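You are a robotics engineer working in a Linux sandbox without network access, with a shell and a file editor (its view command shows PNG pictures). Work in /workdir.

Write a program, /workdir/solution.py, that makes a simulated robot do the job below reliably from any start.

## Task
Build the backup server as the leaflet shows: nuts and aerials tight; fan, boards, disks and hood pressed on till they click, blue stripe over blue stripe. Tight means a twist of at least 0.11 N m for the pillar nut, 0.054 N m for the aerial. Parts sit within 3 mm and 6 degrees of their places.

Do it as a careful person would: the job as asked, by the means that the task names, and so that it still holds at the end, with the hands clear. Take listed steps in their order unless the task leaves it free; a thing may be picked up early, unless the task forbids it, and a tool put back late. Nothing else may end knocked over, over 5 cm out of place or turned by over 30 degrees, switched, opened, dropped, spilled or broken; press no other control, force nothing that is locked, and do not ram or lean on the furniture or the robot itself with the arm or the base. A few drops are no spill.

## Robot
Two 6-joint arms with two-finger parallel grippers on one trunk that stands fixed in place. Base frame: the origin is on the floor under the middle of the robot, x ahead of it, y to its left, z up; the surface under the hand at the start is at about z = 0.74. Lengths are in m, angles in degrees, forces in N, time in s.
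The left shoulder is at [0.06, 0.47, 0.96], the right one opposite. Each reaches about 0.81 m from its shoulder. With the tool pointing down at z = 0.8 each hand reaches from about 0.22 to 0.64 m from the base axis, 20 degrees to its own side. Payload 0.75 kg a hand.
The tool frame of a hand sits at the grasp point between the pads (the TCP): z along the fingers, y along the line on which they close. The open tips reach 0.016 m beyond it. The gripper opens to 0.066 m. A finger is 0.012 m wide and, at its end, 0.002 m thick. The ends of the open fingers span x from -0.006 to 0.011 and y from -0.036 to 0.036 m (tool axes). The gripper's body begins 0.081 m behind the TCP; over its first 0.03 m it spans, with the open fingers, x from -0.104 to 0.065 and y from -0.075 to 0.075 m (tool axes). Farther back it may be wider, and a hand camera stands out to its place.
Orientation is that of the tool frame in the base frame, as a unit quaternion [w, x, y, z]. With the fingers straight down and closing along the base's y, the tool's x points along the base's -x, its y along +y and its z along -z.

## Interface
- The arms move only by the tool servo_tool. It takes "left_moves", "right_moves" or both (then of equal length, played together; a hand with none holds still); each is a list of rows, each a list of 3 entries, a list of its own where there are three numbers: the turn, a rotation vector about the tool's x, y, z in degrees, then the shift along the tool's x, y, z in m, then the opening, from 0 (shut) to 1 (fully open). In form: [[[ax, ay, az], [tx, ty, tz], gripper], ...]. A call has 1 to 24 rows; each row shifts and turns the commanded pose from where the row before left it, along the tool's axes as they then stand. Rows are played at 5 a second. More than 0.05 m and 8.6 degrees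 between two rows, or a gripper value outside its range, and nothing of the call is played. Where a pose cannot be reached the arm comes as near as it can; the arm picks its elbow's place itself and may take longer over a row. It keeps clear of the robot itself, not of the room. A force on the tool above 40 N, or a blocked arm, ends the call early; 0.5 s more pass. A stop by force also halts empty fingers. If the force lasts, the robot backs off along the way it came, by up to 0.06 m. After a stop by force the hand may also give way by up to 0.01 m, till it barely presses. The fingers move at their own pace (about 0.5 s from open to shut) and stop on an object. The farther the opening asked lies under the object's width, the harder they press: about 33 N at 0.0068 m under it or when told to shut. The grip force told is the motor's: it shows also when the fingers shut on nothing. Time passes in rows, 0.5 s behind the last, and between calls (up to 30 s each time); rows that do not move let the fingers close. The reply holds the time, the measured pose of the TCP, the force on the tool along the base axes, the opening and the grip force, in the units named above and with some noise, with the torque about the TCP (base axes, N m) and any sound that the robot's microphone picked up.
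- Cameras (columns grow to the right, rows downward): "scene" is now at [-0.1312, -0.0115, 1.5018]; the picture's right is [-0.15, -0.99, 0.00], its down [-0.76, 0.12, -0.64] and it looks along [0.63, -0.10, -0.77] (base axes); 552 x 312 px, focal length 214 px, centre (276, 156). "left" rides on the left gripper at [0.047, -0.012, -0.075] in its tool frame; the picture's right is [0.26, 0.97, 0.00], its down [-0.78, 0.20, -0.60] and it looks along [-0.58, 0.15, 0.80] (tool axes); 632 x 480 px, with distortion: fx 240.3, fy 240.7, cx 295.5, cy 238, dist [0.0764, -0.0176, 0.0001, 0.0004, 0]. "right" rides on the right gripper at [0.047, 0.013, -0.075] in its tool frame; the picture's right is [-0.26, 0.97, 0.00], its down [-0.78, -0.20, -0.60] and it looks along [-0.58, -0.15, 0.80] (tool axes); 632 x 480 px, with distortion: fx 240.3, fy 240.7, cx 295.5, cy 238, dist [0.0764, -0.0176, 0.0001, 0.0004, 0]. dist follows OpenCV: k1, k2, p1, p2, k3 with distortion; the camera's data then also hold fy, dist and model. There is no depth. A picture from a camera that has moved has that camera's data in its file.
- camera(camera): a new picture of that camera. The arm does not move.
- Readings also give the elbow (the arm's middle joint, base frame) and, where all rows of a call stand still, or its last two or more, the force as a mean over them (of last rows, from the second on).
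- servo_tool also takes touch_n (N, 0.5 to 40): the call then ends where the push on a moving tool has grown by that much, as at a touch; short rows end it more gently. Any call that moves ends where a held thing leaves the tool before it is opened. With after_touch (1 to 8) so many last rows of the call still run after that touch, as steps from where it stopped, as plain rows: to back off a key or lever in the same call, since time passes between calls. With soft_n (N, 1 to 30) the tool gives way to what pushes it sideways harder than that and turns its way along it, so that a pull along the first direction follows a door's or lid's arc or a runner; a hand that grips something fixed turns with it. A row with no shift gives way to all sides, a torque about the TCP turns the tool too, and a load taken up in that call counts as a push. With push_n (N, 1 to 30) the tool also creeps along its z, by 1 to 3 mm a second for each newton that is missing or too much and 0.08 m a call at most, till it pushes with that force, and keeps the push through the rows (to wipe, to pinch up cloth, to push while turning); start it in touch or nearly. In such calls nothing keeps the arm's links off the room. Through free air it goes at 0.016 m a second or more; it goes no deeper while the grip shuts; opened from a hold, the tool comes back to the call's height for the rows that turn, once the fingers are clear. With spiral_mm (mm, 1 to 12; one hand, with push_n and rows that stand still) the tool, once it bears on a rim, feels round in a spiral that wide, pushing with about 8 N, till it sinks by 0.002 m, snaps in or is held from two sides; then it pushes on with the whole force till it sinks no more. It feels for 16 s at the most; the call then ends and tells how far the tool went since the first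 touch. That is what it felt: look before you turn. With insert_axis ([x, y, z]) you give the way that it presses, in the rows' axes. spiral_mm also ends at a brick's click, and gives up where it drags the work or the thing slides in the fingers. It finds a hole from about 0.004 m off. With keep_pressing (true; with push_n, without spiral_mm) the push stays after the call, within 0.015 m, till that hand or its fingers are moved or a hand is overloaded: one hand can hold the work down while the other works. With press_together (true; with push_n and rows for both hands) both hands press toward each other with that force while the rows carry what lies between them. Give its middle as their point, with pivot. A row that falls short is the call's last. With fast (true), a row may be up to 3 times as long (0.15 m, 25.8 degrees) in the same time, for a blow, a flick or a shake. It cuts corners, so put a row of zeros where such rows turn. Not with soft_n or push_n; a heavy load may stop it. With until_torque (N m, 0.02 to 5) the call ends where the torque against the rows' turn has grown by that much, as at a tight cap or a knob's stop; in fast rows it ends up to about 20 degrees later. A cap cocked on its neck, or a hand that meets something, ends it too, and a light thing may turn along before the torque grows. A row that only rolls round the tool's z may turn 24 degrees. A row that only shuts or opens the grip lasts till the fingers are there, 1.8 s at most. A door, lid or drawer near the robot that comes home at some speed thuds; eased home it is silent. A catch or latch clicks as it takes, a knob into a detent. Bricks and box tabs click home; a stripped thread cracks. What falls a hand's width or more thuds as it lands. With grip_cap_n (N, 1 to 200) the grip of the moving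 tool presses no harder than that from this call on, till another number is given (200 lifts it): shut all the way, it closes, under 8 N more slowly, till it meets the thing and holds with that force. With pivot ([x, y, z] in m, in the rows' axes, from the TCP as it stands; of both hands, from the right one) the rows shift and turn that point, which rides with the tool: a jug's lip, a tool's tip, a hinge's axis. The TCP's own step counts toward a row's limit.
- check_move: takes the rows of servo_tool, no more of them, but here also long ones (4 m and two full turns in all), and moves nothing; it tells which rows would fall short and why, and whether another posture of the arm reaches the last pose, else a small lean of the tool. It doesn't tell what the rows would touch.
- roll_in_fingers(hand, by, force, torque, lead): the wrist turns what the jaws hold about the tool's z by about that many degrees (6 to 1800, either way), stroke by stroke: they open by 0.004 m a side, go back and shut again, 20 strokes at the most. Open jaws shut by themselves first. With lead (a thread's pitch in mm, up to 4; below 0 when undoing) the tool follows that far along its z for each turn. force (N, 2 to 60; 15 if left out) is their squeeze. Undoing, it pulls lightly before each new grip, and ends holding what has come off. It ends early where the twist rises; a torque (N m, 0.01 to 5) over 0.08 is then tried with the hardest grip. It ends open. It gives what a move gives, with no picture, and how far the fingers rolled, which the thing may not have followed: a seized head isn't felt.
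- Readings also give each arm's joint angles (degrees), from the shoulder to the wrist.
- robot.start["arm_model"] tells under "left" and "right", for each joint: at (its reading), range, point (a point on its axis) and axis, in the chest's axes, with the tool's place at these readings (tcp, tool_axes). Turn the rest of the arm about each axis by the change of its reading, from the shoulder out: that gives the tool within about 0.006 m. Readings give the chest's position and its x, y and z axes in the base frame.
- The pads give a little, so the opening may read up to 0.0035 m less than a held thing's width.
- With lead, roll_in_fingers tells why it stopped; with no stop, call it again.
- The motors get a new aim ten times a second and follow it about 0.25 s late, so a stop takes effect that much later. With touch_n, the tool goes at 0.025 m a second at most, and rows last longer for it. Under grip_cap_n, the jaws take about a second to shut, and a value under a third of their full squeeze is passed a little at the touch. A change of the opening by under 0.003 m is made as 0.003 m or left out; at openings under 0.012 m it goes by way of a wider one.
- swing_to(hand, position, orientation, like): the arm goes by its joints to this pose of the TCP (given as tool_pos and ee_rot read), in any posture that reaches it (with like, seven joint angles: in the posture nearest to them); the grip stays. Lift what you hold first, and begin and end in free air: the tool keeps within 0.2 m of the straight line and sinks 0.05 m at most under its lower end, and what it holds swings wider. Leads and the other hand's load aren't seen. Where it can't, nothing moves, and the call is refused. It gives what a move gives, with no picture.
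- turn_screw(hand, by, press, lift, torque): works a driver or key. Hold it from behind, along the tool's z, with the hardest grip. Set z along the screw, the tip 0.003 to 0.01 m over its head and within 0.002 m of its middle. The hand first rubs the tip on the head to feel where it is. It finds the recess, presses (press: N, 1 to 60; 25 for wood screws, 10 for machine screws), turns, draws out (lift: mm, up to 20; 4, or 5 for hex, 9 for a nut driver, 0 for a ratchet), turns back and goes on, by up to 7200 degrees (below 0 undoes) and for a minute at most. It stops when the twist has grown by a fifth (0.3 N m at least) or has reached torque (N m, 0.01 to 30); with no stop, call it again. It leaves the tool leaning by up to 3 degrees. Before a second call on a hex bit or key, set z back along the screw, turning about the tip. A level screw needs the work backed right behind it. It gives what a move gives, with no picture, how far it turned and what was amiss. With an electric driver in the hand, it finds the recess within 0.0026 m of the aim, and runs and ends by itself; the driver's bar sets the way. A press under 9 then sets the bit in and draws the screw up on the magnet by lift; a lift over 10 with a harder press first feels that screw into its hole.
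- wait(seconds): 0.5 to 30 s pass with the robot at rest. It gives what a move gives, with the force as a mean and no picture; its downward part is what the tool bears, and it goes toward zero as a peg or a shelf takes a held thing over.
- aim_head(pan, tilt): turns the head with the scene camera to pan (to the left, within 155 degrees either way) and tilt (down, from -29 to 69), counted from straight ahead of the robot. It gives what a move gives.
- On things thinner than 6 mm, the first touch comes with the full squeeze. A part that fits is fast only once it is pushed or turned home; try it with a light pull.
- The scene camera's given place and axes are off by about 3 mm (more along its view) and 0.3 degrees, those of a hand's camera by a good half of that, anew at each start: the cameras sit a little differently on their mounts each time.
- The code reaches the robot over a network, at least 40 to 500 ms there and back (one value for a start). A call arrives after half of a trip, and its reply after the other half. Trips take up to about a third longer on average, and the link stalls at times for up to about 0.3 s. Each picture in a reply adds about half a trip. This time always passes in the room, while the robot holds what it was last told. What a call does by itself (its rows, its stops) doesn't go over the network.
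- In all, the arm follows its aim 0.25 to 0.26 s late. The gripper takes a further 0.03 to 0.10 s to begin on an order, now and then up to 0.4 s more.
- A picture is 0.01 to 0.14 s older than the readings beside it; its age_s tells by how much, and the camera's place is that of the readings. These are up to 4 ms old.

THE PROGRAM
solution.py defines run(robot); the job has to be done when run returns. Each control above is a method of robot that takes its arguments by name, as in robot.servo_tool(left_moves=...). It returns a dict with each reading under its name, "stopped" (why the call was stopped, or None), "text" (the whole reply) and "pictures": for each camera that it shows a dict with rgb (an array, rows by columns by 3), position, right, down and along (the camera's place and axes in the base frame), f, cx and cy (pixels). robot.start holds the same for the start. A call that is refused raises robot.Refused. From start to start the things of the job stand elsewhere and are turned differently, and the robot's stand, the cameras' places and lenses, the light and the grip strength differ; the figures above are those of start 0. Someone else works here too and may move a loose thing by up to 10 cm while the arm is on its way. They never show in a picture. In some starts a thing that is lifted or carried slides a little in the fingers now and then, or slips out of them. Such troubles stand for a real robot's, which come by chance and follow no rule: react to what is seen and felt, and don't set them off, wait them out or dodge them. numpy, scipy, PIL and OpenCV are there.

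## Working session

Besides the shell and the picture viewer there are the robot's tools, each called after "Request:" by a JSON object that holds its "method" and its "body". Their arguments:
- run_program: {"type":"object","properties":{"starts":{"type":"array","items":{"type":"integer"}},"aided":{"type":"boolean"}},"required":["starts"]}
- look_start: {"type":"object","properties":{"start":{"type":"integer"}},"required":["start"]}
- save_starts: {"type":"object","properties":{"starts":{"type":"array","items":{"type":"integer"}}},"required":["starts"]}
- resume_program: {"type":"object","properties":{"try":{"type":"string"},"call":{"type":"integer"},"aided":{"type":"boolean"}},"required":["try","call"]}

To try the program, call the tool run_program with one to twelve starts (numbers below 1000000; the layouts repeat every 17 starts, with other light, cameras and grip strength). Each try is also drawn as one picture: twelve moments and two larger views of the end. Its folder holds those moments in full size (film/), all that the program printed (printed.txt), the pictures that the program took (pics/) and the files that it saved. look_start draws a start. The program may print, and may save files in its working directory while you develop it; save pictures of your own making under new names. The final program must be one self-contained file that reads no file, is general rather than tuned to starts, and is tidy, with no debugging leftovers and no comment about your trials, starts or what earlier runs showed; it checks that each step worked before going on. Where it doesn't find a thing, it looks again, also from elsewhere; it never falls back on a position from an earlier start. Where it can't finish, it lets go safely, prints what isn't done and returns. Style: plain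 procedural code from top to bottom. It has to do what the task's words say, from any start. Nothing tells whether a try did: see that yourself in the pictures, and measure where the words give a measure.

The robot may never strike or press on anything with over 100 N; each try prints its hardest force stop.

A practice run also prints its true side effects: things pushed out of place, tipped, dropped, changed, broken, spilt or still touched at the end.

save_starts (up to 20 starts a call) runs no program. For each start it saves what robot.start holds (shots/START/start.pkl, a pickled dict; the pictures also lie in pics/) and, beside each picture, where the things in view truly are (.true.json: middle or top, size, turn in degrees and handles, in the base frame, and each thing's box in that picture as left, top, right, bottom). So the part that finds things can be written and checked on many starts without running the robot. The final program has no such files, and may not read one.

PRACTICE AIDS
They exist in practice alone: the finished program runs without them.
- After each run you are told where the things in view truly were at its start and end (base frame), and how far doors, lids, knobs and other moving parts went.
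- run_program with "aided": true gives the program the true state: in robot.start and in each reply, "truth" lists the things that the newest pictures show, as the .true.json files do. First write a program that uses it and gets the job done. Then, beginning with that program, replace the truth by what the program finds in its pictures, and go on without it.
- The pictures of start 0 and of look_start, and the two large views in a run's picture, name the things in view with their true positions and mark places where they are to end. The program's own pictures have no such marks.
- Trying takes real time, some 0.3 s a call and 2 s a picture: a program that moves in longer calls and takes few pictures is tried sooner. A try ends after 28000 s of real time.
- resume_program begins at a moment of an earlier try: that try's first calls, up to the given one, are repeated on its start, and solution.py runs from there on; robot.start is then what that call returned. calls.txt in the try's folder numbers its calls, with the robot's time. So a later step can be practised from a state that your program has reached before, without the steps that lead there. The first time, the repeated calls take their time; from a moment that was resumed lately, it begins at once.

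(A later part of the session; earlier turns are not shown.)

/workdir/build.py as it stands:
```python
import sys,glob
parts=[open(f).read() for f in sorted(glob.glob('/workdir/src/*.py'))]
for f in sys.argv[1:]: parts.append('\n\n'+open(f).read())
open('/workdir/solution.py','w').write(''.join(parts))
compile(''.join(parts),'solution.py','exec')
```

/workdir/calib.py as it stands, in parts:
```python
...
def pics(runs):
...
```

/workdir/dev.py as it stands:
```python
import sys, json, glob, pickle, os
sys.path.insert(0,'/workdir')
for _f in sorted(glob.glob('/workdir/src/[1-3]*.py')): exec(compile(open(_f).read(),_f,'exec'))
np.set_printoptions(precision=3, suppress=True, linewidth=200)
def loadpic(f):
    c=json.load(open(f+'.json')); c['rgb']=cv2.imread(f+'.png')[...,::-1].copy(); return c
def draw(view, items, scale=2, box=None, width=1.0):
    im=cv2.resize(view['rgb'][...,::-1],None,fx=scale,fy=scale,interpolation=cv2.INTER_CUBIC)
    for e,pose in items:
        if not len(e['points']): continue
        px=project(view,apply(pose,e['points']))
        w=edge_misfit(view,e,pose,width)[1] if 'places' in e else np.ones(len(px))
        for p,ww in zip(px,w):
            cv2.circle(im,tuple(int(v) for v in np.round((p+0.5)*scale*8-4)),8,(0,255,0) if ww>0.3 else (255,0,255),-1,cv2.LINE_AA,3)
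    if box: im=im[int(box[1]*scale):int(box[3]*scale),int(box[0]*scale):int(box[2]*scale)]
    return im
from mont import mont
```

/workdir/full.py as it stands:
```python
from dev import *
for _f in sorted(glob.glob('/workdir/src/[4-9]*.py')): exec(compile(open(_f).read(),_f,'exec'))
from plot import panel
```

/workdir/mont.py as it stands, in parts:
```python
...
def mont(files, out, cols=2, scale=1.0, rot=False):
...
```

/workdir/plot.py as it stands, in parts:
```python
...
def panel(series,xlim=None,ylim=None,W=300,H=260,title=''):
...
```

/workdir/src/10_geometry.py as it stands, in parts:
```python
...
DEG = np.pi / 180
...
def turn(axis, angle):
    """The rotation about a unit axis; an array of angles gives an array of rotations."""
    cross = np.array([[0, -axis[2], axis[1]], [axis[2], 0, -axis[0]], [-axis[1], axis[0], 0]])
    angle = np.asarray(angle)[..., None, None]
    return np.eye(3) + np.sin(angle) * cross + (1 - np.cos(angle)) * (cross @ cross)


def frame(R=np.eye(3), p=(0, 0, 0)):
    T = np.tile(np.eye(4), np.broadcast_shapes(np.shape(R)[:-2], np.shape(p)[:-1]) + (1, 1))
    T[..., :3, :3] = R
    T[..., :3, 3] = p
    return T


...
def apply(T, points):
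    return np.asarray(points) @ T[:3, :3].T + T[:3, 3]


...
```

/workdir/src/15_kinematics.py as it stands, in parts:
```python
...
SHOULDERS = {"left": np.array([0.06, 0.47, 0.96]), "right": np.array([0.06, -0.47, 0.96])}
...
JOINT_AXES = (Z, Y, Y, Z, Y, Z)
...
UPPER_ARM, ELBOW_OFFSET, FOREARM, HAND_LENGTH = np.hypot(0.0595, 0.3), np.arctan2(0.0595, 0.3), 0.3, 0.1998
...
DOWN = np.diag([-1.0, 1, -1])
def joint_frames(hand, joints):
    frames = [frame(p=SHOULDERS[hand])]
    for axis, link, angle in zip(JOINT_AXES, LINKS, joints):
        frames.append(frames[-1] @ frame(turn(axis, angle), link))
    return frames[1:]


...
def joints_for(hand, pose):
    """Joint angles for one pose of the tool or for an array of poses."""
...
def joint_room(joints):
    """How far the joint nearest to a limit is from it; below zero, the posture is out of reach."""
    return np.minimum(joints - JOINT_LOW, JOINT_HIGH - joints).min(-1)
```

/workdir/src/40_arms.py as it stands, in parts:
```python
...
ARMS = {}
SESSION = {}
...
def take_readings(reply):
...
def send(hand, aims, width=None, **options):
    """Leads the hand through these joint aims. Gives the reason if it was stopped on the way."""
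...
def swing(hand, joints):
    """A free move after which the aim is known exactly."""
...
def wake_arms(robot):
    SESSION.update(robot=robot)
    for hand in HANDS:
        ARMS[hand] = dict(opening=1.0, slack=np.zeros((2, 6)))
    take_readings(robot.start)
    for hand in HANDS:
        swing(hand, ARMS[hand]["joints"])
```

Request:
{"method": "run_program", "body": {"starts": [0]}}

```text
start 0: the program ran to its end; ended at 292 s after 228 calls; force stops 0; side effects: none; picture: runs/012_start0/film.png
truly, at the start (base frame, m): server case middle [0.513, -0.009, 0.757], turned -96.0 degrees; processor middle [0.313, -0.097, 0.764], turned -91.0 degrees; heat sink middle [0.309, 0.056, 0.753], turned -94.0 degrees; pillar nut middle [0.382, -0.076, 0.747], turned 24.0 degrees; pillar nut middle [0.234, -0.302, 0.747], turned -164.0 degrees; cooling fan middle [0.331, -0.012, 0.746], turned -92.0 degrees; memory module middle [0.359, 0.196, 0.769], turned -85.0 degrees; memory module middle [0.363, 0.153, 0.769], turned -85.0 degrees; wireless card middle [0.298, 0.17, 0.77], turned -85.0 degrees; hard disk middle [0.476, 0.206, 0.789], turned -85.0 degrees; hard disk middle [0.479, 0.162, 0.789], turned -85.0 degrees; server hood middle [0.461, -0.218, 0.792], turned -2.0 degrees; aerial middle [0.312, -0.234, 0.796], turned -91.0 degrees; aerial middle [0.311, -0.279, 0.796], turned -91.0 degrees; slotted holder middle [0.41, 0.178, 0.754], turned -85.0 degrees; peg holder middle [0.312, -0.184, 0.751], turned -91.0 degrees
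truly, at the end (base frame, m): server case middle [0.513, -0.009, 0.757], turned -96.0 degrees; processor middle [0.313, -0.097, 0.764], turned -91.0 degrees; heat sink middle [0.309, 0.056, 0.753], turned -94.0 degrees; pillar nut middle [0.382, -0.076, 0.747], turned 24.0 degrees; pillar nut middle [0.234, -0.302, 0.747], turned -164.0 degrees; cooling fan middle [0.331, -0.012, 0.746], turned -92.0 degrees; memory module middle [0.359, 0.196, 0.769], turned -85.0 degrees; memory module middle [0.363, 0.153, 0.769], turned -85.0 degrees; wireless card middle [0.298, 0.17, 0.77], turned -85.0 degrees; hard disk middle [0.476, 0.206, 0.789], turned -85.0 degrees; hard disk middle [0.479, 0.162, 0.789], turned -85.0 degrees; server hood middle [0.461, -0.218, 0.792], turned -2.0 degrees; aerial middle [0.312, -0.234, 0.796], turned -91.0 degrees; aerial middle [0.311, -0.279, 0.796], turned -91.0 degrees; slotted holder middle [0.41, 0.178, 0.754], turned -85.0 degrees; peg holder middle [0.312, -0.184, 0.751], turned -91.0 degrees
```

```bash
cd /workdir && python3 - <<'E'
from full import *
L=pickle.load(open('runs/012_start0/L.pkl','rb'))
ims=[]
for part in (L[:112],L[112:]):
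    A=np.array([l[1] for l in part])/DEG; Q=np.array([l[2] for l in part])/DEG; n=np.arange(len(A))
    for j in range(6): ims.append(panel([(n,A[:,j],'r-'),(n,Q[:,j],'b-')],W=620,H=270,title='joint %d'%j))
mont(ims,'v/a.png',3)
E
```

```text
(no output)
```

View /workdir/v/a.png

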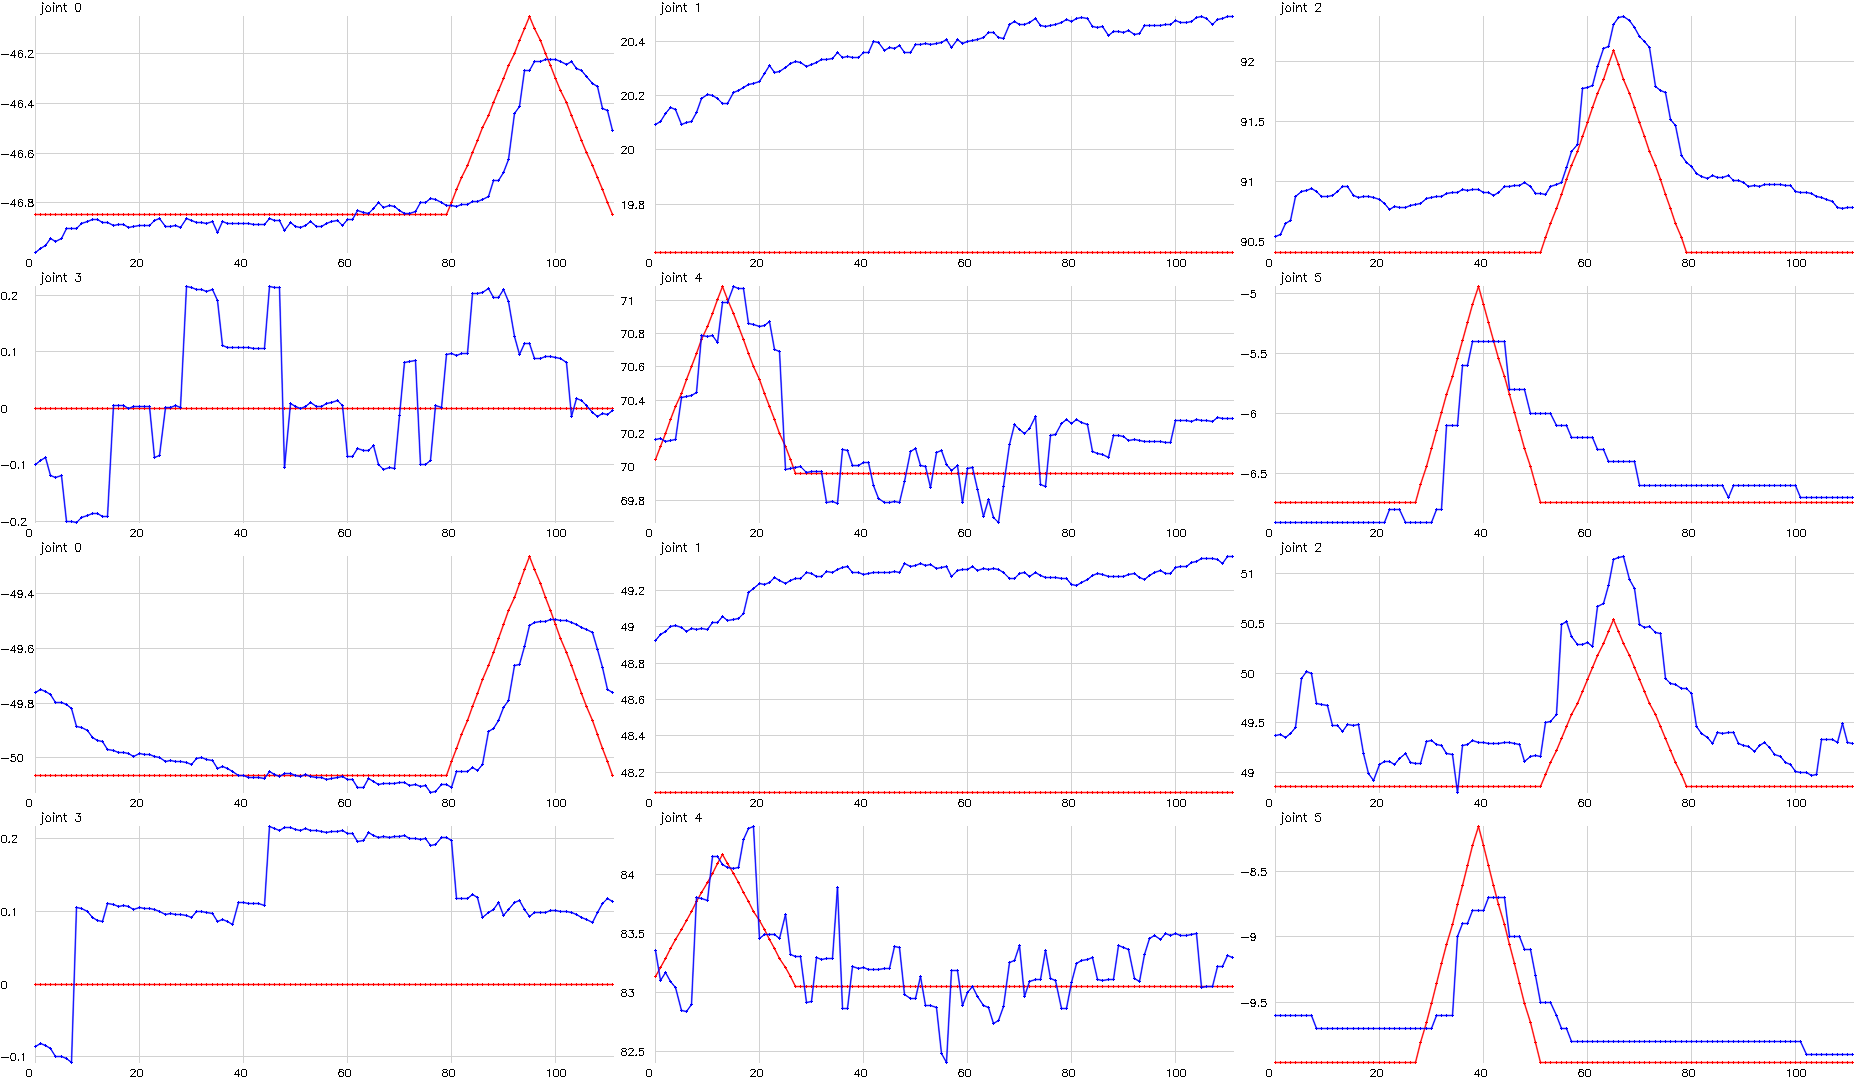

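```bash
cd /workdir && cat > exp/t_ctl2.py <<'E'
import pickle
def run(robot):
    wake_arms(robot)
    L=[]; h='left'
    for mode in ({'soft_n':30},{'touch_n':40},{'fast':True},{'until_torque':5},'swing',{'pivot':[0,0,-0.2]}):
        q=joints_for(h,frame(turn(Z,-0.7)@DOWN,[0.42,0.06,0.88])); swing(h,q)
        for j,st,n in ((4,0.08,10),(5,0.15,6)):
            for s in (1,-1):
                for k in range(n):
                    q=q+np.eye(6)[j]*s*st*DEG
                    if mode=='swing': swing(h,q); r=None
                    elif 'pivot' in mode:
                        r=take_readings(robot.servo_tool(left_moves=[[(np.eye(6)[j]*s*st)[3:].tolist(),[0,0,0],1]]+[[[0,0,0],[0,0,0],1]]*2,**mode))['stopped']
                    else: r=send(h,[q,q,q],**mode)
                    if r: print(mode,r)
                    L.append((j,q,ARMS[h]['joints'],ARMS[h]['force'],ARMS[h]['torque']))
        print(SESSION['text'][600:])
    pickle.dump(L,open('L.pkl','wb'))
E
python3 build.py exp/t_ctl2.py
```

```text
(no output)
```

Request:
{"method": "run_program", "body": {"starts": [0]}}

```text
start 0: the program ran to its end; ended at 242 s after 200 calls; force stops 0; side effects: none; picture: runs/013_start0/film.png
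truly, at the start (base frame, m): server case middle [0.513, -0.009, 0.757], turned -96.0 degrees; processor middle [0.313, -0.097, 0.764], turned -91.0 degrees; heat sink middle [0.309, 0.056, 0.753], turned -94.0 degrees; pillar nut middle [0.382, -0.076, 0.747], turned 24.0 degrees; pillar nut middle [0.234, -0.302, 0.747], turned -164.0 degrees; cooling fan middle [0.331, -0.012, 0.746], turned -92.0 degrees; memory module middle [0.359, 0.196, 0.769], turned -85.0 degrees; memory module middle [0.363, 0.153, 0.769], turned -85.0 degrees; wireless card middle [0.298, 0.17, 0.77], turned -85.0 degrees; hard disk middle [0.476, 0.206, 0.789], turned -85.0 degrees; hard disk middle [0.479, 0.162, 0.789], turned -85.0 degrees; server hood middle [0.461, -0.218, 0.792], turned -2.0 degrees; aerial middle [0.312, -0.234, 0.796], turned -91.0 degrees; aerial middle [0.311, -0.279, 0.796], turned -91.0 degrees; slotted holder middle [0.41, 0.178, 0.754], turned -85.0 degrees; peg holder middle [0.312, -0.184, 0.751], turned -91.0 degrees
truly, at the end (base frame, m): server case middle [0.513, -0.009, 0.757], turned -96.0 degrees; processor middle [0.313, -0.097, 0.764], turned -91.0 degrees; heat sink middle [0.309, 0.056, 0.753], turned -94.0 degrees; pillar nut middle [0.382, -0.076, 0.747], turned 24.0 degrees; pillar nut middle [0.234, -0.302, 0.747], turned -164.0 degrees; cooling fan middle [0.331, -0.012, 0.746], turned -92.0 degrees; memory module middle [0.359, 0.196, 0.769], turned -85.0 degrees; memory module middle [0.363, 0.153, 0.769], turned -85.0 degrees; wireless card middle [0.298, 0.17, 0.77], turned -85.0 degrees; hard disk middle [0.476, 0.206, 0.789], turned -85.0 degrees; hard disk middle [0.479, 0.162, 0.789], turned -85.0 degrees; server hood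 middle [0.461, -0.218, 0.792], turned -2.0 degrees; aerial middle [0.312, -0.234, 0.796], turned -91.0 degrees; aerial middle [0.311, -0.279, 0.796], turned -91.0 degrees; slotted holder middle [0.41, 0.178, 0.754], turned -85.0 degrees; peg holder middle [0.312, -0.184, 0.751], turned -91.0 degrees
gles: [60.5, 17.0, 0.0, 65.3, 0.1, 100.1, 60.3]
right_elbow: [0.1309, -0.3439, 1.23]
left joints allow a turn about the tool's z of: [180.0, -160.0]
chest position: [0.0001, 0.0, 0.9599]
chest axes: [[1.0, 0.0, 0.0], [0.0, 1.0, 0.0], [0.0, 0.0, 1.0]]
head pan, tilt: [-8.7, 50.3]
: [60.5, 17.1, 0.0, 65.3, 0.1, 100.1, 60.3]
right_elbow: [0.1309, -0.3442, 1.229]
left joints allow a turn about the tool's z of: [180.0, -160.0]
chest position: [0.0001, 0.0, 0.9599]
chest axes: [[1.0, 0.0, 0.0], [0.0, 1.0, 0.0], [0.0, 0.0, 1.0]]
head pan, tilt: [-8.7, 50.3]
 angles: [60.5, 17.1, 0.0, 65.3, 0.1, 100.1, 60.3]
right_elbow: [0.1319, -0.344, 1.2289]
left joints allow a turn about the tool's z of: [180.0, -160.0]
chest position: [0.0001, 0.0, 0.9599]
chest axes: [[1.0, 0.0, 0.0], [0.0, 1.0, 0.0], [0.0, 0.0, 1.0]]
head pan, tilt: [-8.7, 50.3]
t angles: [60.5, 17.1, 0.0, 65.3, 0.1, 100.1, 60.3]
right_elbow: [0.1319, -0.344, 1.2289]
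left joints allow a turn about the tool's z of: [180.0, -160.0]
chest position: [0.0001, 0.0, 0.9599]
chest axes: [[1.0, 0.0, 0.0], [0.0, 1.0, 0.0], [0.0, 0.0, 1.0]]
head pan, tilt: [-8.7, 50.3]
344, 1.2289]
chest position: [0.0001, 0.0, 0.9599]
chest axes: [[1.0, 0.0, 0.0], [0.0, 1.0, 0.0], [0.0, 0.0, 1.0]]
head pan, tilt: [-8.7, 50.3]
nt angles: [60.5, 17.1, 0.0, 65.3, 0.1, 100.1, 60.3]
right_elbow: [0.1319, -0.344, 1.2289]
left joints allow a turn about the tool's z of: [180.0, -160.0]
chest position: [0.0001, 0.0, 0.9599]
chest axes: [[1.0, 0.0, 0.0], [0.0, 1.0, 0.0], [0.0, 0.0, 1.0]]
head pan, tilt: [-8.7, 50.3]
```

```bash
cd /workdir && python3 - <<'E'
from full import *
L=pickle.load(open('runs/013_start0/L.pkl','rb'))
ims=[]
A=np.array([l[1] for l in L])/DEG; Q=np.array([l[2] for l in L])/DEG; n=np.arange(len(A))
for j in (2,3,4,5): ims.append(panel([(n,A[:,j],'r-'),(n,Q[:,j],'b-')],W=1700,H=250,title='joint %d'%j))
mont(ims,'v/a.png',1)
E
```

```text
(no output)
```

View /workdir/v/a.png

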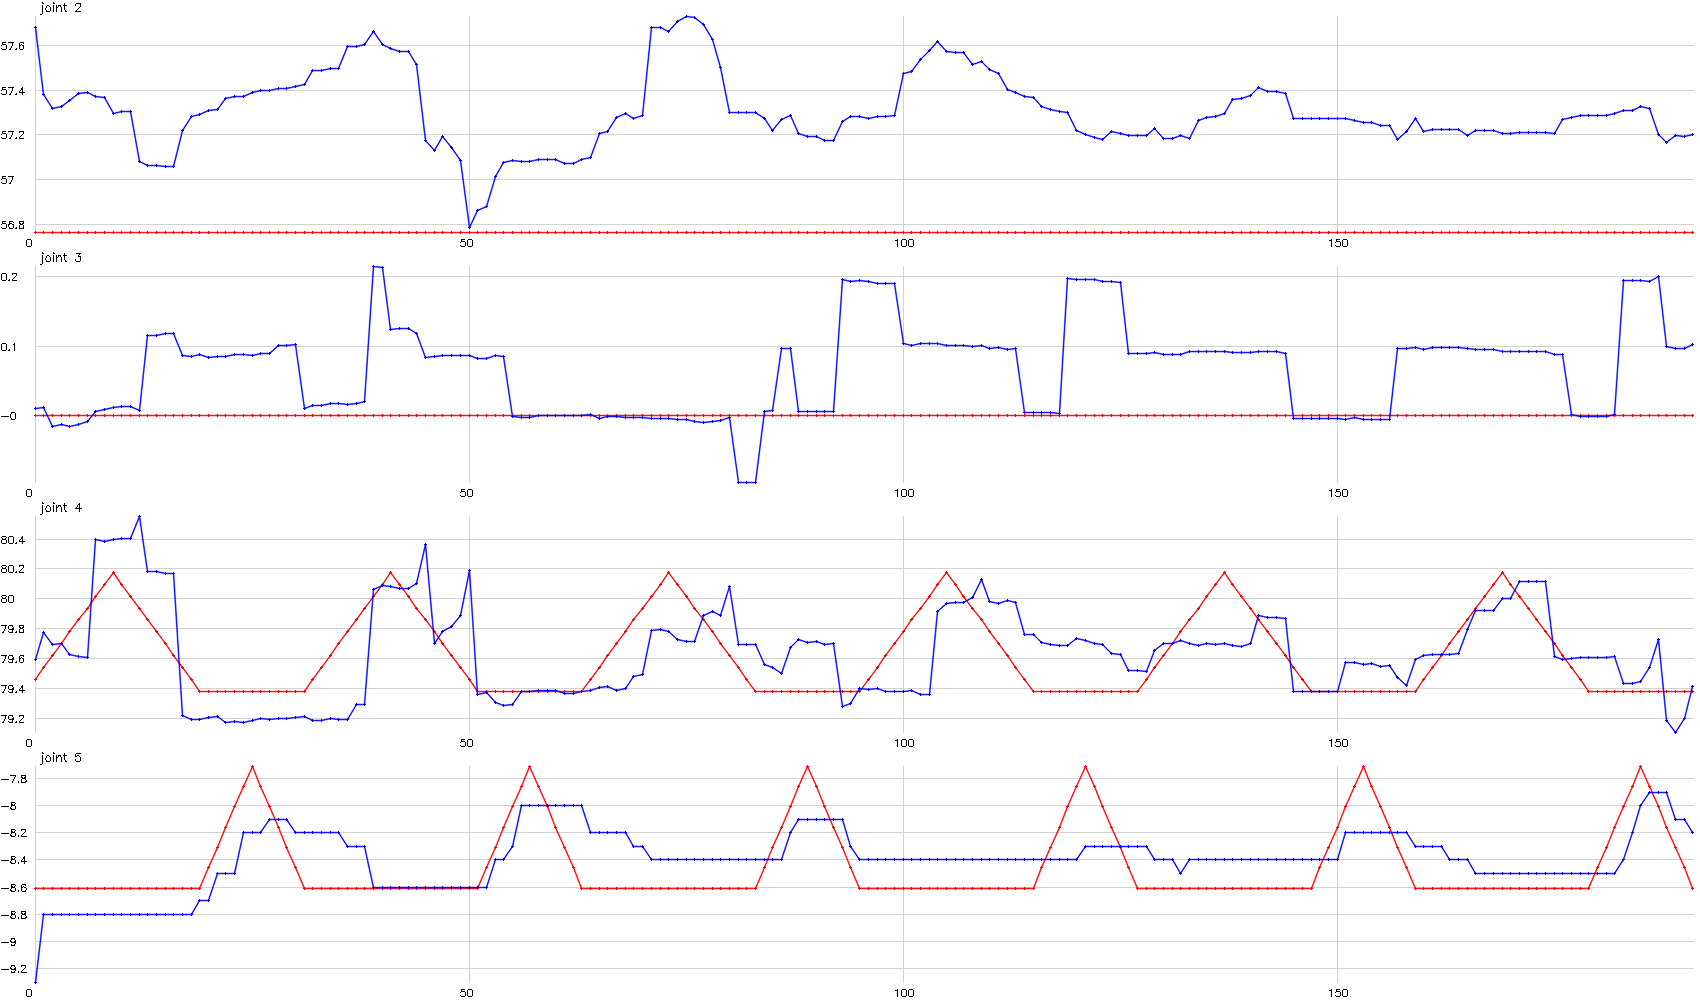

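```bash
cd /workdir && cat > fitsag.py <<'E'
from full import *
np.set_printoptions(precision=2,suppress=True,linewidth=220)
def levers(h,q):
    fr=joint_frames(h,q); e,w,t=fr[2][:3,3],fr[3][:3,3],apply(fr[5],HAND_LENGTH*Z)
    links=np.array([e-SHOULDERS[h],w-e,t-w]); axes=np.array([T[:3,:3]@a for T,a in zip(fr,JOINT_AXES)])
    return axes@np.cross(links,-Z).T
L=[l+(r,) for r in ('011_start1','011_start24') for l in pickle.load(open(f'runs/{r}/L.pkl','rb'))]
ims=[]
for j in range(6):
    A=[];b=[];tags=[]
    for tag,h,q0,aim,q,goal,slack,r,run in L:
        d=(q-q0)[j]/DEG
        if abs(d)<(0.25 if j<2 else 0.9) or tag=='far': continue
        lv=levers(h,q)[j]; s=np.sign(d)
        A.append(np.r_[lv,s,s*abs(lv.sum())]); b.append((aim-q)[j]/DEG); tags.append((run,h))
    A=np.array(A);b=np.array(b)
    use=[[3],[0,1,2,3,4],[1,2,3,4],[2,3],[2,3],[3]][j]
    x=np.linalg.lstsq(A[:,use],b,rcond=None)[0]; res=b-A[:,use]@x
    print(j,len(b),use,x,'rms',res.std().round(2),[ (res*A[:,3])[[t==g for t in tags]].mean().round(2) for g in sorted(set(tags))],[ (res)[[t==g for t in tags]].mean().round(2) for g in sorted(set(tags))])
    ims.append(panel([(A[A[:,3]==s,:3].sum(1),b[A[:,3]==s],c) for s,c in((1,'r'),(-1,'b'))]))
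mont(ims,'v/a.png',6)
E
python3 fitsag.py
```

```text
0 73 [3] [0.23] rms 0.14 [np.float64(0.02), np.float64(0.02), np.float64(-0.04), np.float64(0.0)] [np.float64(0.01), np.float64(0.1), np.float64(-0.06), np.float64(-0.14)]
1 217 [0, 1, 2, 3, 4] [-3.03 -2.25  0.18  0.06  1.24] rms 0.21 [np.float64(0.01), np.float64(-0.01), np.float64(0.01), np.float64(-0.01)] [np.float64(0.05), np.float64(-0.11), np.float64(-0.06), np.float64(0.1)]
2 98 [1, 2, 3, 4] [-1.31 -3.77  0.89 -1.31] rms 0.44 [np.float64(-0.02), np.float64(-0.09), np.float64(0.06), np.float64(0.05)] [np.float64(-0.28), np.float64(0.26), np.float64(0.08), np.float64(-0.1)]
3 5 [2, 3] [0.26 0.01] rms 0.29 [np.float64(0.06), np.float64(-0.09)] [np.float64(-0.07), np.float64(0.1)]
4 104 [2, 3] [0.29 0.06] rms 0.33 [np.float64(-0.05), np.float64(-0.0), np.float64(0.03), np.float64(0.02)] [np.float64(0.17), np.float64(-0.26), np.float64(-0.23), np.float64(-0.16)]
5 15 [3] [0.25] rms 0.31 [np.float64(0.16), np.float64(-0.13), np.float64(0.09), np.float64(-0.24)] [np.float64(-0.02), np.float64(0.31), np.float64(-0.28), np.float64(-0.11)]
```

```bash
cd /workdir && cat > exp/t_ctl3.py <<'E'
import pickle
def run(robot):
    wake_arms(robot)
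    rng=np.random.default_rng(7); L=[]
    for h,o,sg in (('right','left',1),('left','right',-1)):
        swing(o,joints_for(o,frame(DOWN,[0.28,0.40*sg,1.05])))
        n=0
        while n<16:
            R=turn(Z,rng.uniform(-3.14,3.14))@turn(Y,rng.choice([0.2,1,1])*rng.uniform(-.8,.8))@turn(Z,rng.uniform(-3.14,3.14))@DOWN
            p=np.array([rng.uniform(.25,.58),-sg*rng.uniform(-.1,.3),rng.uniform(0.94,0.96)])
            q=joints_for(h,frame(R,p))
            if joint_room(q)<5*DEG: continue
            n+=1
            if n%8==0: swing(h,q)
            else: send(h,[(ARMS[h]['aim']+q)/2-[0,.25,0,0,0,0],q])
            for k in range(4):
                q0=ARMS[h]['joints']; a0=ARMS[h]['aim']
                d=rng.choice([-1,1],6)*np.array([1.2,2.5,2,1.5,1.5,2])*DEG
                d=np.where(np.abs(a0+d-q)>3*DEG,-d,d)
                send(h,[a0+d*s for s in (0.4,0.7,0.9,1,1)])
                L.append((n,h,q0,ARMS[h]['aim'],ARMS[h]['joints'],d))
    pickle.dump(L,open('L.pkl','wb'))
E
python3 build.py exp/t_ctl3.py
```

```text
(no output)
```

Request:
{"method": "run_program", "body": {"starts": [40]}}

```text
start 40: the program ran to its end; ended at 353 s after 167 calls; force stops 0; side effects: none; picture: runs/014_start40/film.png
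truly, at the start (base frame, m): server case middle [0.448, 0.027, 0.757], turned -95.0 degrees; processor middle [0.224, -0.019, 0.764], turned -93.0 degrees; heat sink middle [0.301, 0.097, 0.753], turned 161.0 degrees; pillar nut middle [0.301, 0.011, 0.747], turned 133.0 degrees; pillar nut middle [0.276, -0.096, 0.747], turned 67.0 degrees; cooling fan middle [0.321, -0.05, 0.746], turned 87.0 degrees; memory module middle [0.324, 0.255, 0.769], turned -95.0 degrees; memory module middle [0.32, 0.211, 0.769], turned -95.0 degrees; wireless card middle [0.26, 0.239, 0.77], turned -95.0 degrees; hard disk middle [0.441, 0.244, 0.789], turned -95.0 degrees; hard disk middle [0.437, 0.201, 0.789], turned -95.0 degrees; server hood middle [0.438, -0.191, 0.792], turned 7.0 degrees; aerial middle [0.216, -0.156, 0.796], turned -93.0 degrees; aerial middle [0.214, -0.201, 0.796], turned -93.0 degrees; usb hub middle [0.455, 0.43, 0.748], turned 5.0 degrees; slotted holder middle [0.372, 0.229, 0.754], turned -95.0 degrees
truly, at the end (base frame, m): server case middle [0.448, 0.027, 0.757], turned -95.0 degrees; processor middle [0.224, -0.019, 0.764], turned -93.0 degrees; heat sink middle [0.301, 0.097, 0.753], turned 161.0 degrees; pillar nut middle [0.301, 0.011, 0.747], turned 133.0 degrees; pillar nut middle [0.276, -0.096, 0.747], turned 67.0 degrees; cooling fan middle [0.321, -0.05, 0.746], turned 87.0 degrees; memory module middle [0.324, 0.255, 0.769], turned -95.0 degrees; memory module middle [0.32, 0.211, 0.769], turned -95.0 degrees; wireless card middle [0.26, 0.239, 0.77], turned -95.0 degrees; hard disk middle [0.441, 0.244, 0.789], turned -95.0 degrees; hard disk middle [0.437, 0.201, 0.789], turned -95.0 degrees; server hood middle [0.438, -0.191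, 0.792], turned 7.0 degrees; aerial middle [0.216, -0.156, 0.796], turned -93.0 degrees; aerial middle [0.214, -0.201, 0.796], turned -93.0 degrees; slotted holder middle [0.372, 0.229, 0.754], turned -95.0 degrees; peg holder middle [0.219, -0.106, 0.751], turned -93.0 degrees
truly, parts that move: brown pizza box inner wall turns from 90 (shut) to 0 (open) degrees: -0 at the start, -0 to -0 on the way, -0 at the end
```

```bash
cd /workdir && cat > fitsag.py <<'E'
from full import *
np.set_printoptions(precision=2,suppress=True,linewidth=220)
def levers(h,q):
    fr=joint_frames(h,q); e,w,t=fr[2][:3,3],fr[3][:3,3],apply(fr[5],HAND_LENGTH*Z)
    links=np.array([e-SHOULDERS[h],w-e,t-w,fr[5][:3,0]*0.2]); axes=np.array([T[:3,:3]@a for T,a in zip(fr,JOINT_AXES)])
    return axes@np.cross(links,-Z).T
L=pickle.load(open(f'runs/014_start40/L.pkl','rb'))
ims=[];ims2=[]
for j in range(6):
    A=[];b=[]
    for n,h,q0,aim,q,d in L:
        lv=levers(h,q)[j]; s=np.sign(d[j])
        A.append(np.r_[lv,s,s*abs(lv[:3].sum())]); b.append((aim-q)[j]/DEG)
    A=np.array(A);b=np.array(b)
    use=[[4],[0,1,2,3,4,5],[1,2,3,4,5],[2,3,4,5],[2,3,4,5],[3,4]][j]
    x=np.linalg.lstsq(A[:,use],b,rcond=None)[0]; res=b-A[:,use]@x
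    print(j,len(b),use,x,'rms',res.std().round(2))
    ims.append(panel([(A[A[:,4]==s,:3].sum(1),b[A[:,4]==s],c) for s,c in((1,'r'),(-1,'b'))]))
    ims2.append(panel([(np.flatnonzero(A[:,4]==s),res[A[:,4]==s],c) for s,c in((1,'r'),(-1,'b'))]))
mont(ims+ims2,'v/a.png',6)
E
python3 fitsag.py
```

```text
0 128 [4] [0.37] rms 0.11
1 128 [0, 1, 2, 3, 4, 5] [-2.38 -2.2  -0.44  0.    0.    1.56] rms 0.19
2 128 [1, 2, 3, 4, 5] [-2.27  0.72  0.25  0.49 -0.22] rms 0.33
3 128 [2, 3, 4, 5] [-1.95  0.29  0.14 -0.01] rms 0.13
4 128 [2, 3, 4, 5] [-2.64 -0.3   0.34 -0.6 ] rms 0.25
5 128 [3, 4] [0.08 0.28] rms 0.18
```

View /workdir/v/a.png

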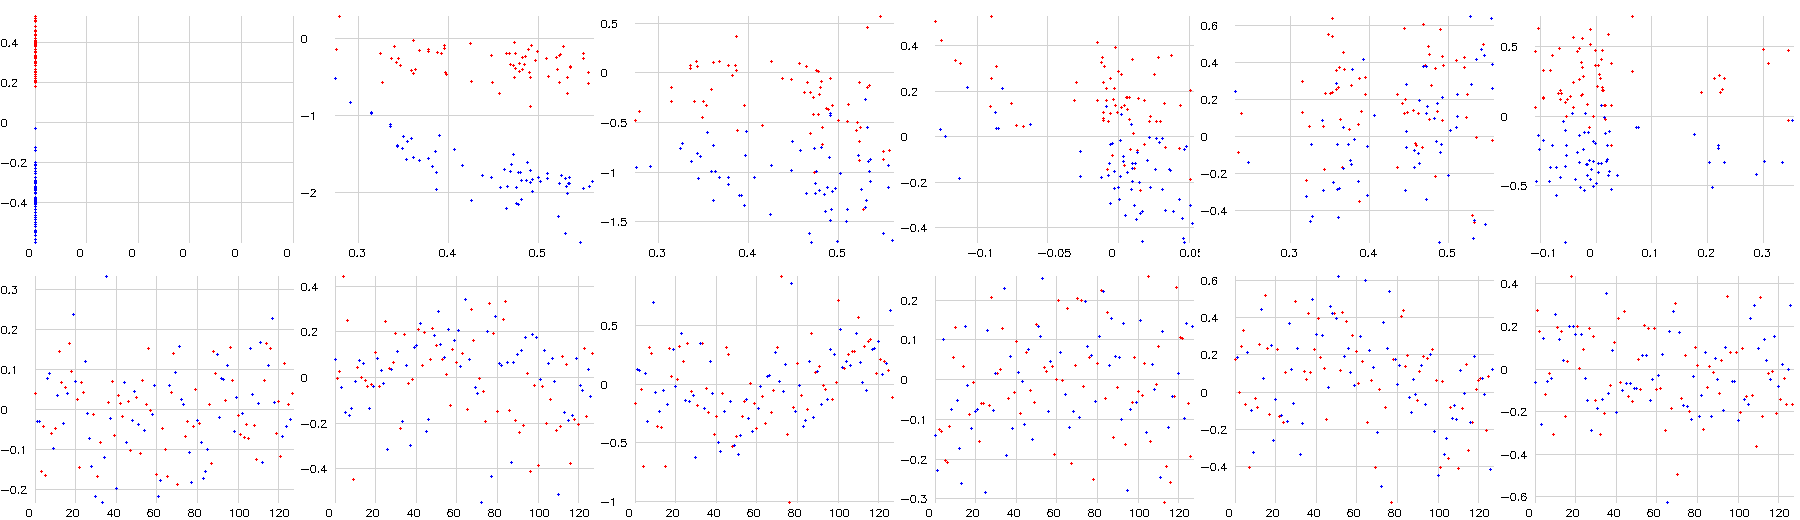

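```bash
cd /workdir && python3 - <<'E'
from calib import *
V=pics(['005_start0'])
def c(k,x0,y0,w=200,h=150): return cv2.resize(V[k]['rgb'][y0:y0+h,x0:x0+w,::-1],(600,450),interpolation=cv2.INTER_CUBIC)
mont([c(19,160,40,240,180),c(20,170,0,260,195),c(16,280,0,220,165),c(18,160,10,270,202),c(17,150,40,200,150),c(15,210,90,130,98),c(13,220,30,170,128),c(11,130,30,230,172),c(8,220,30,120,90)],'v/a.png',3)
E
```

```text
(no output)
```

View /workdir/v/a.png

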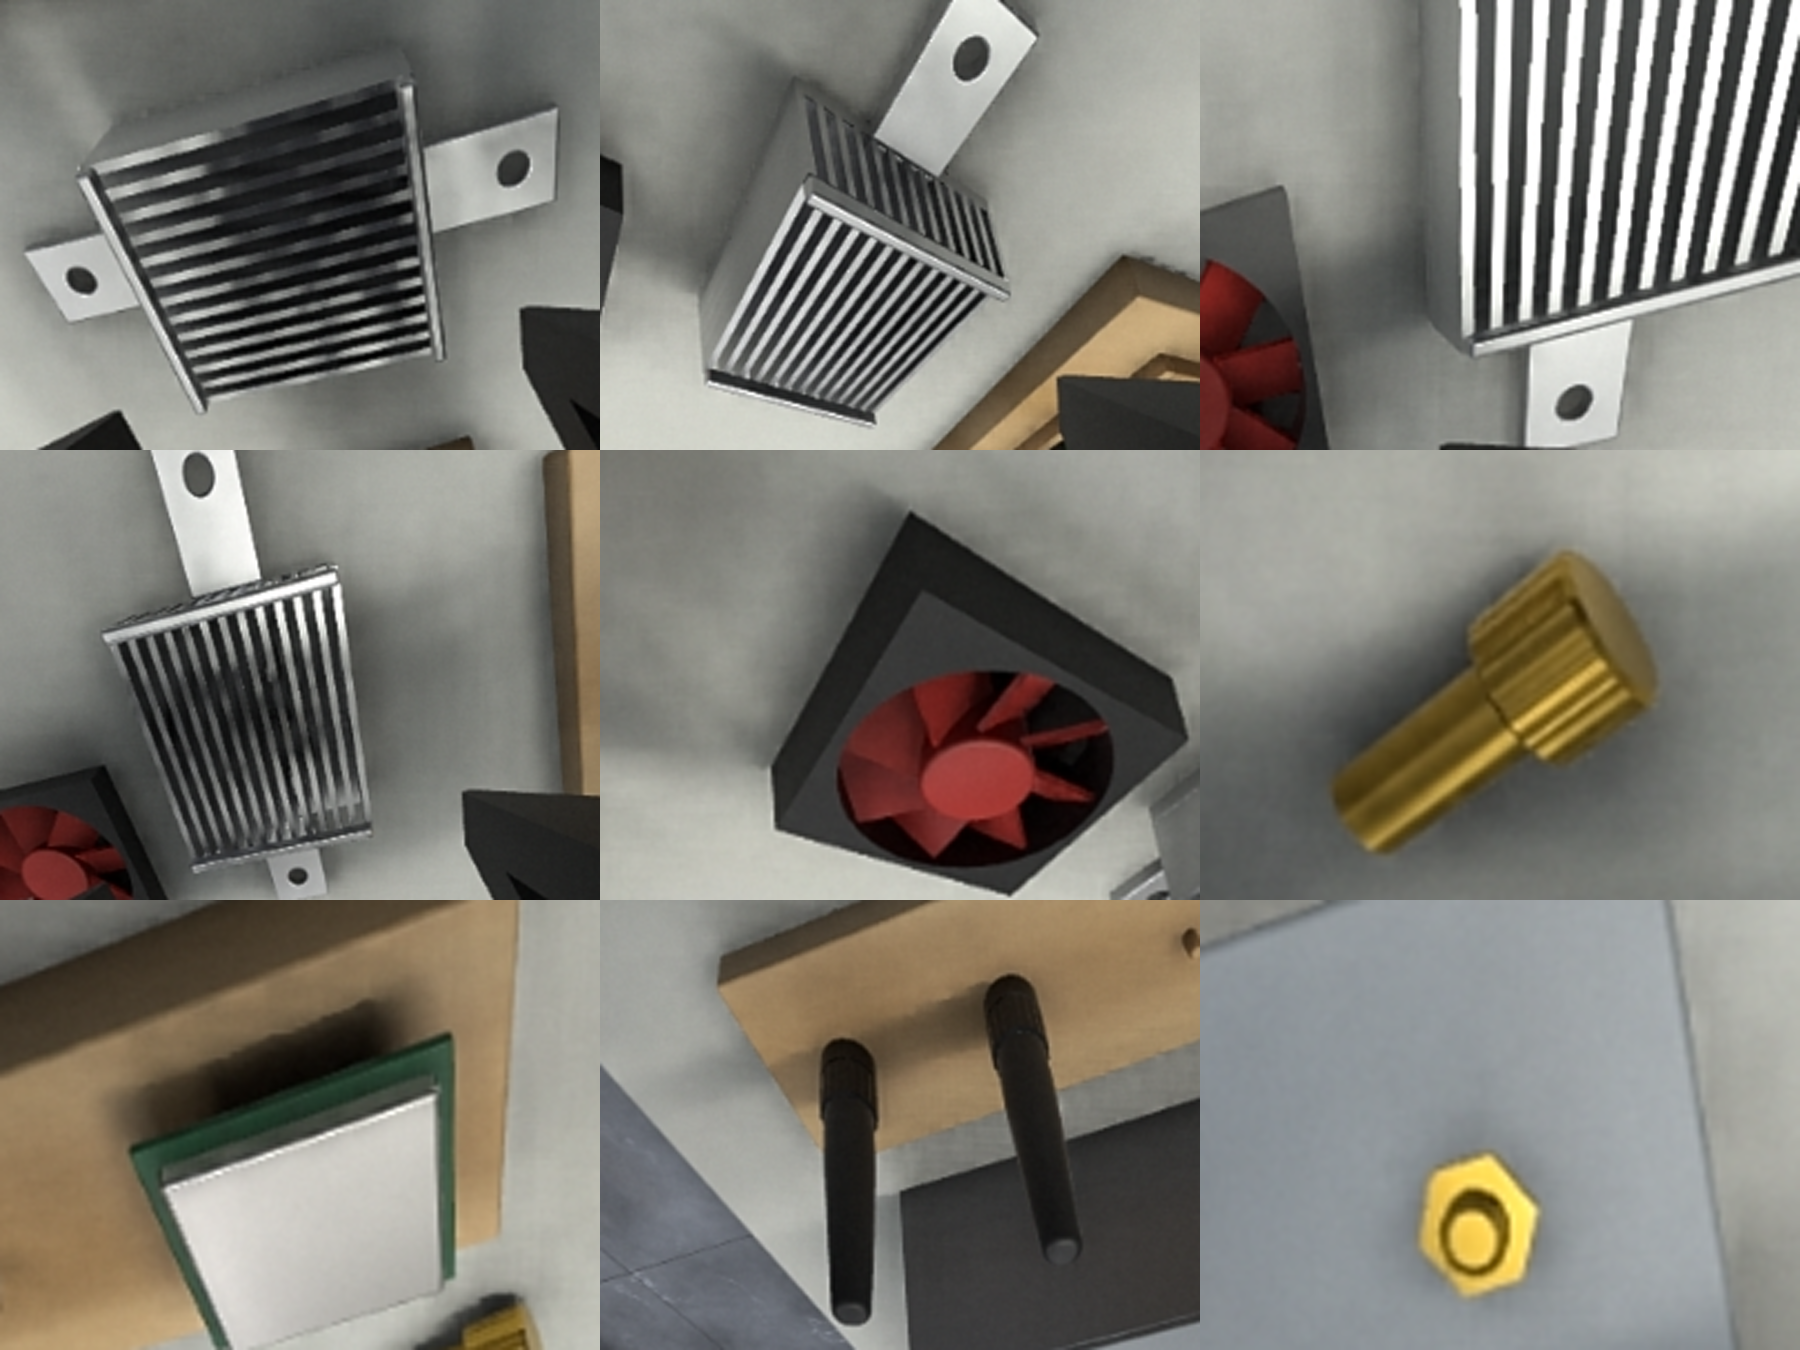

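```bash
cd /workdir && python3 - <<'E'
from calib import *
V=pics(['005_start0'])
def c(k,x0,y0,w=200,h=150): return cv2.resize(V[k]['rgb'][y0:y0+h,x0:x0+w,::-1],(600,450),interpolation=cv2.INTER_CUBIC)
sc=[cv2.resize(cv2.imread(sorted(glob.glob(f'runs/{r}/pics/*scene.png'))[-1])[40:265,40:400],(720,450),interpolation=cv2.INTER_CUBIC)[:,:] for r in ('005_start0','006_start6','006_start10')]
a=[c(22,150,30,260,195),c(23,210,20,260,195),c(26,210,40,240,180),c(25,160,10,260,195),c(24,190,0,300,225),c(27,430,40,200,150)]
mont([np.hstack(a[:3]),np.hstack(a[3:]),np.hstack([s[:,:600] for s in sc])],'v/a.png',1)
E
```

```text
(no output)
```

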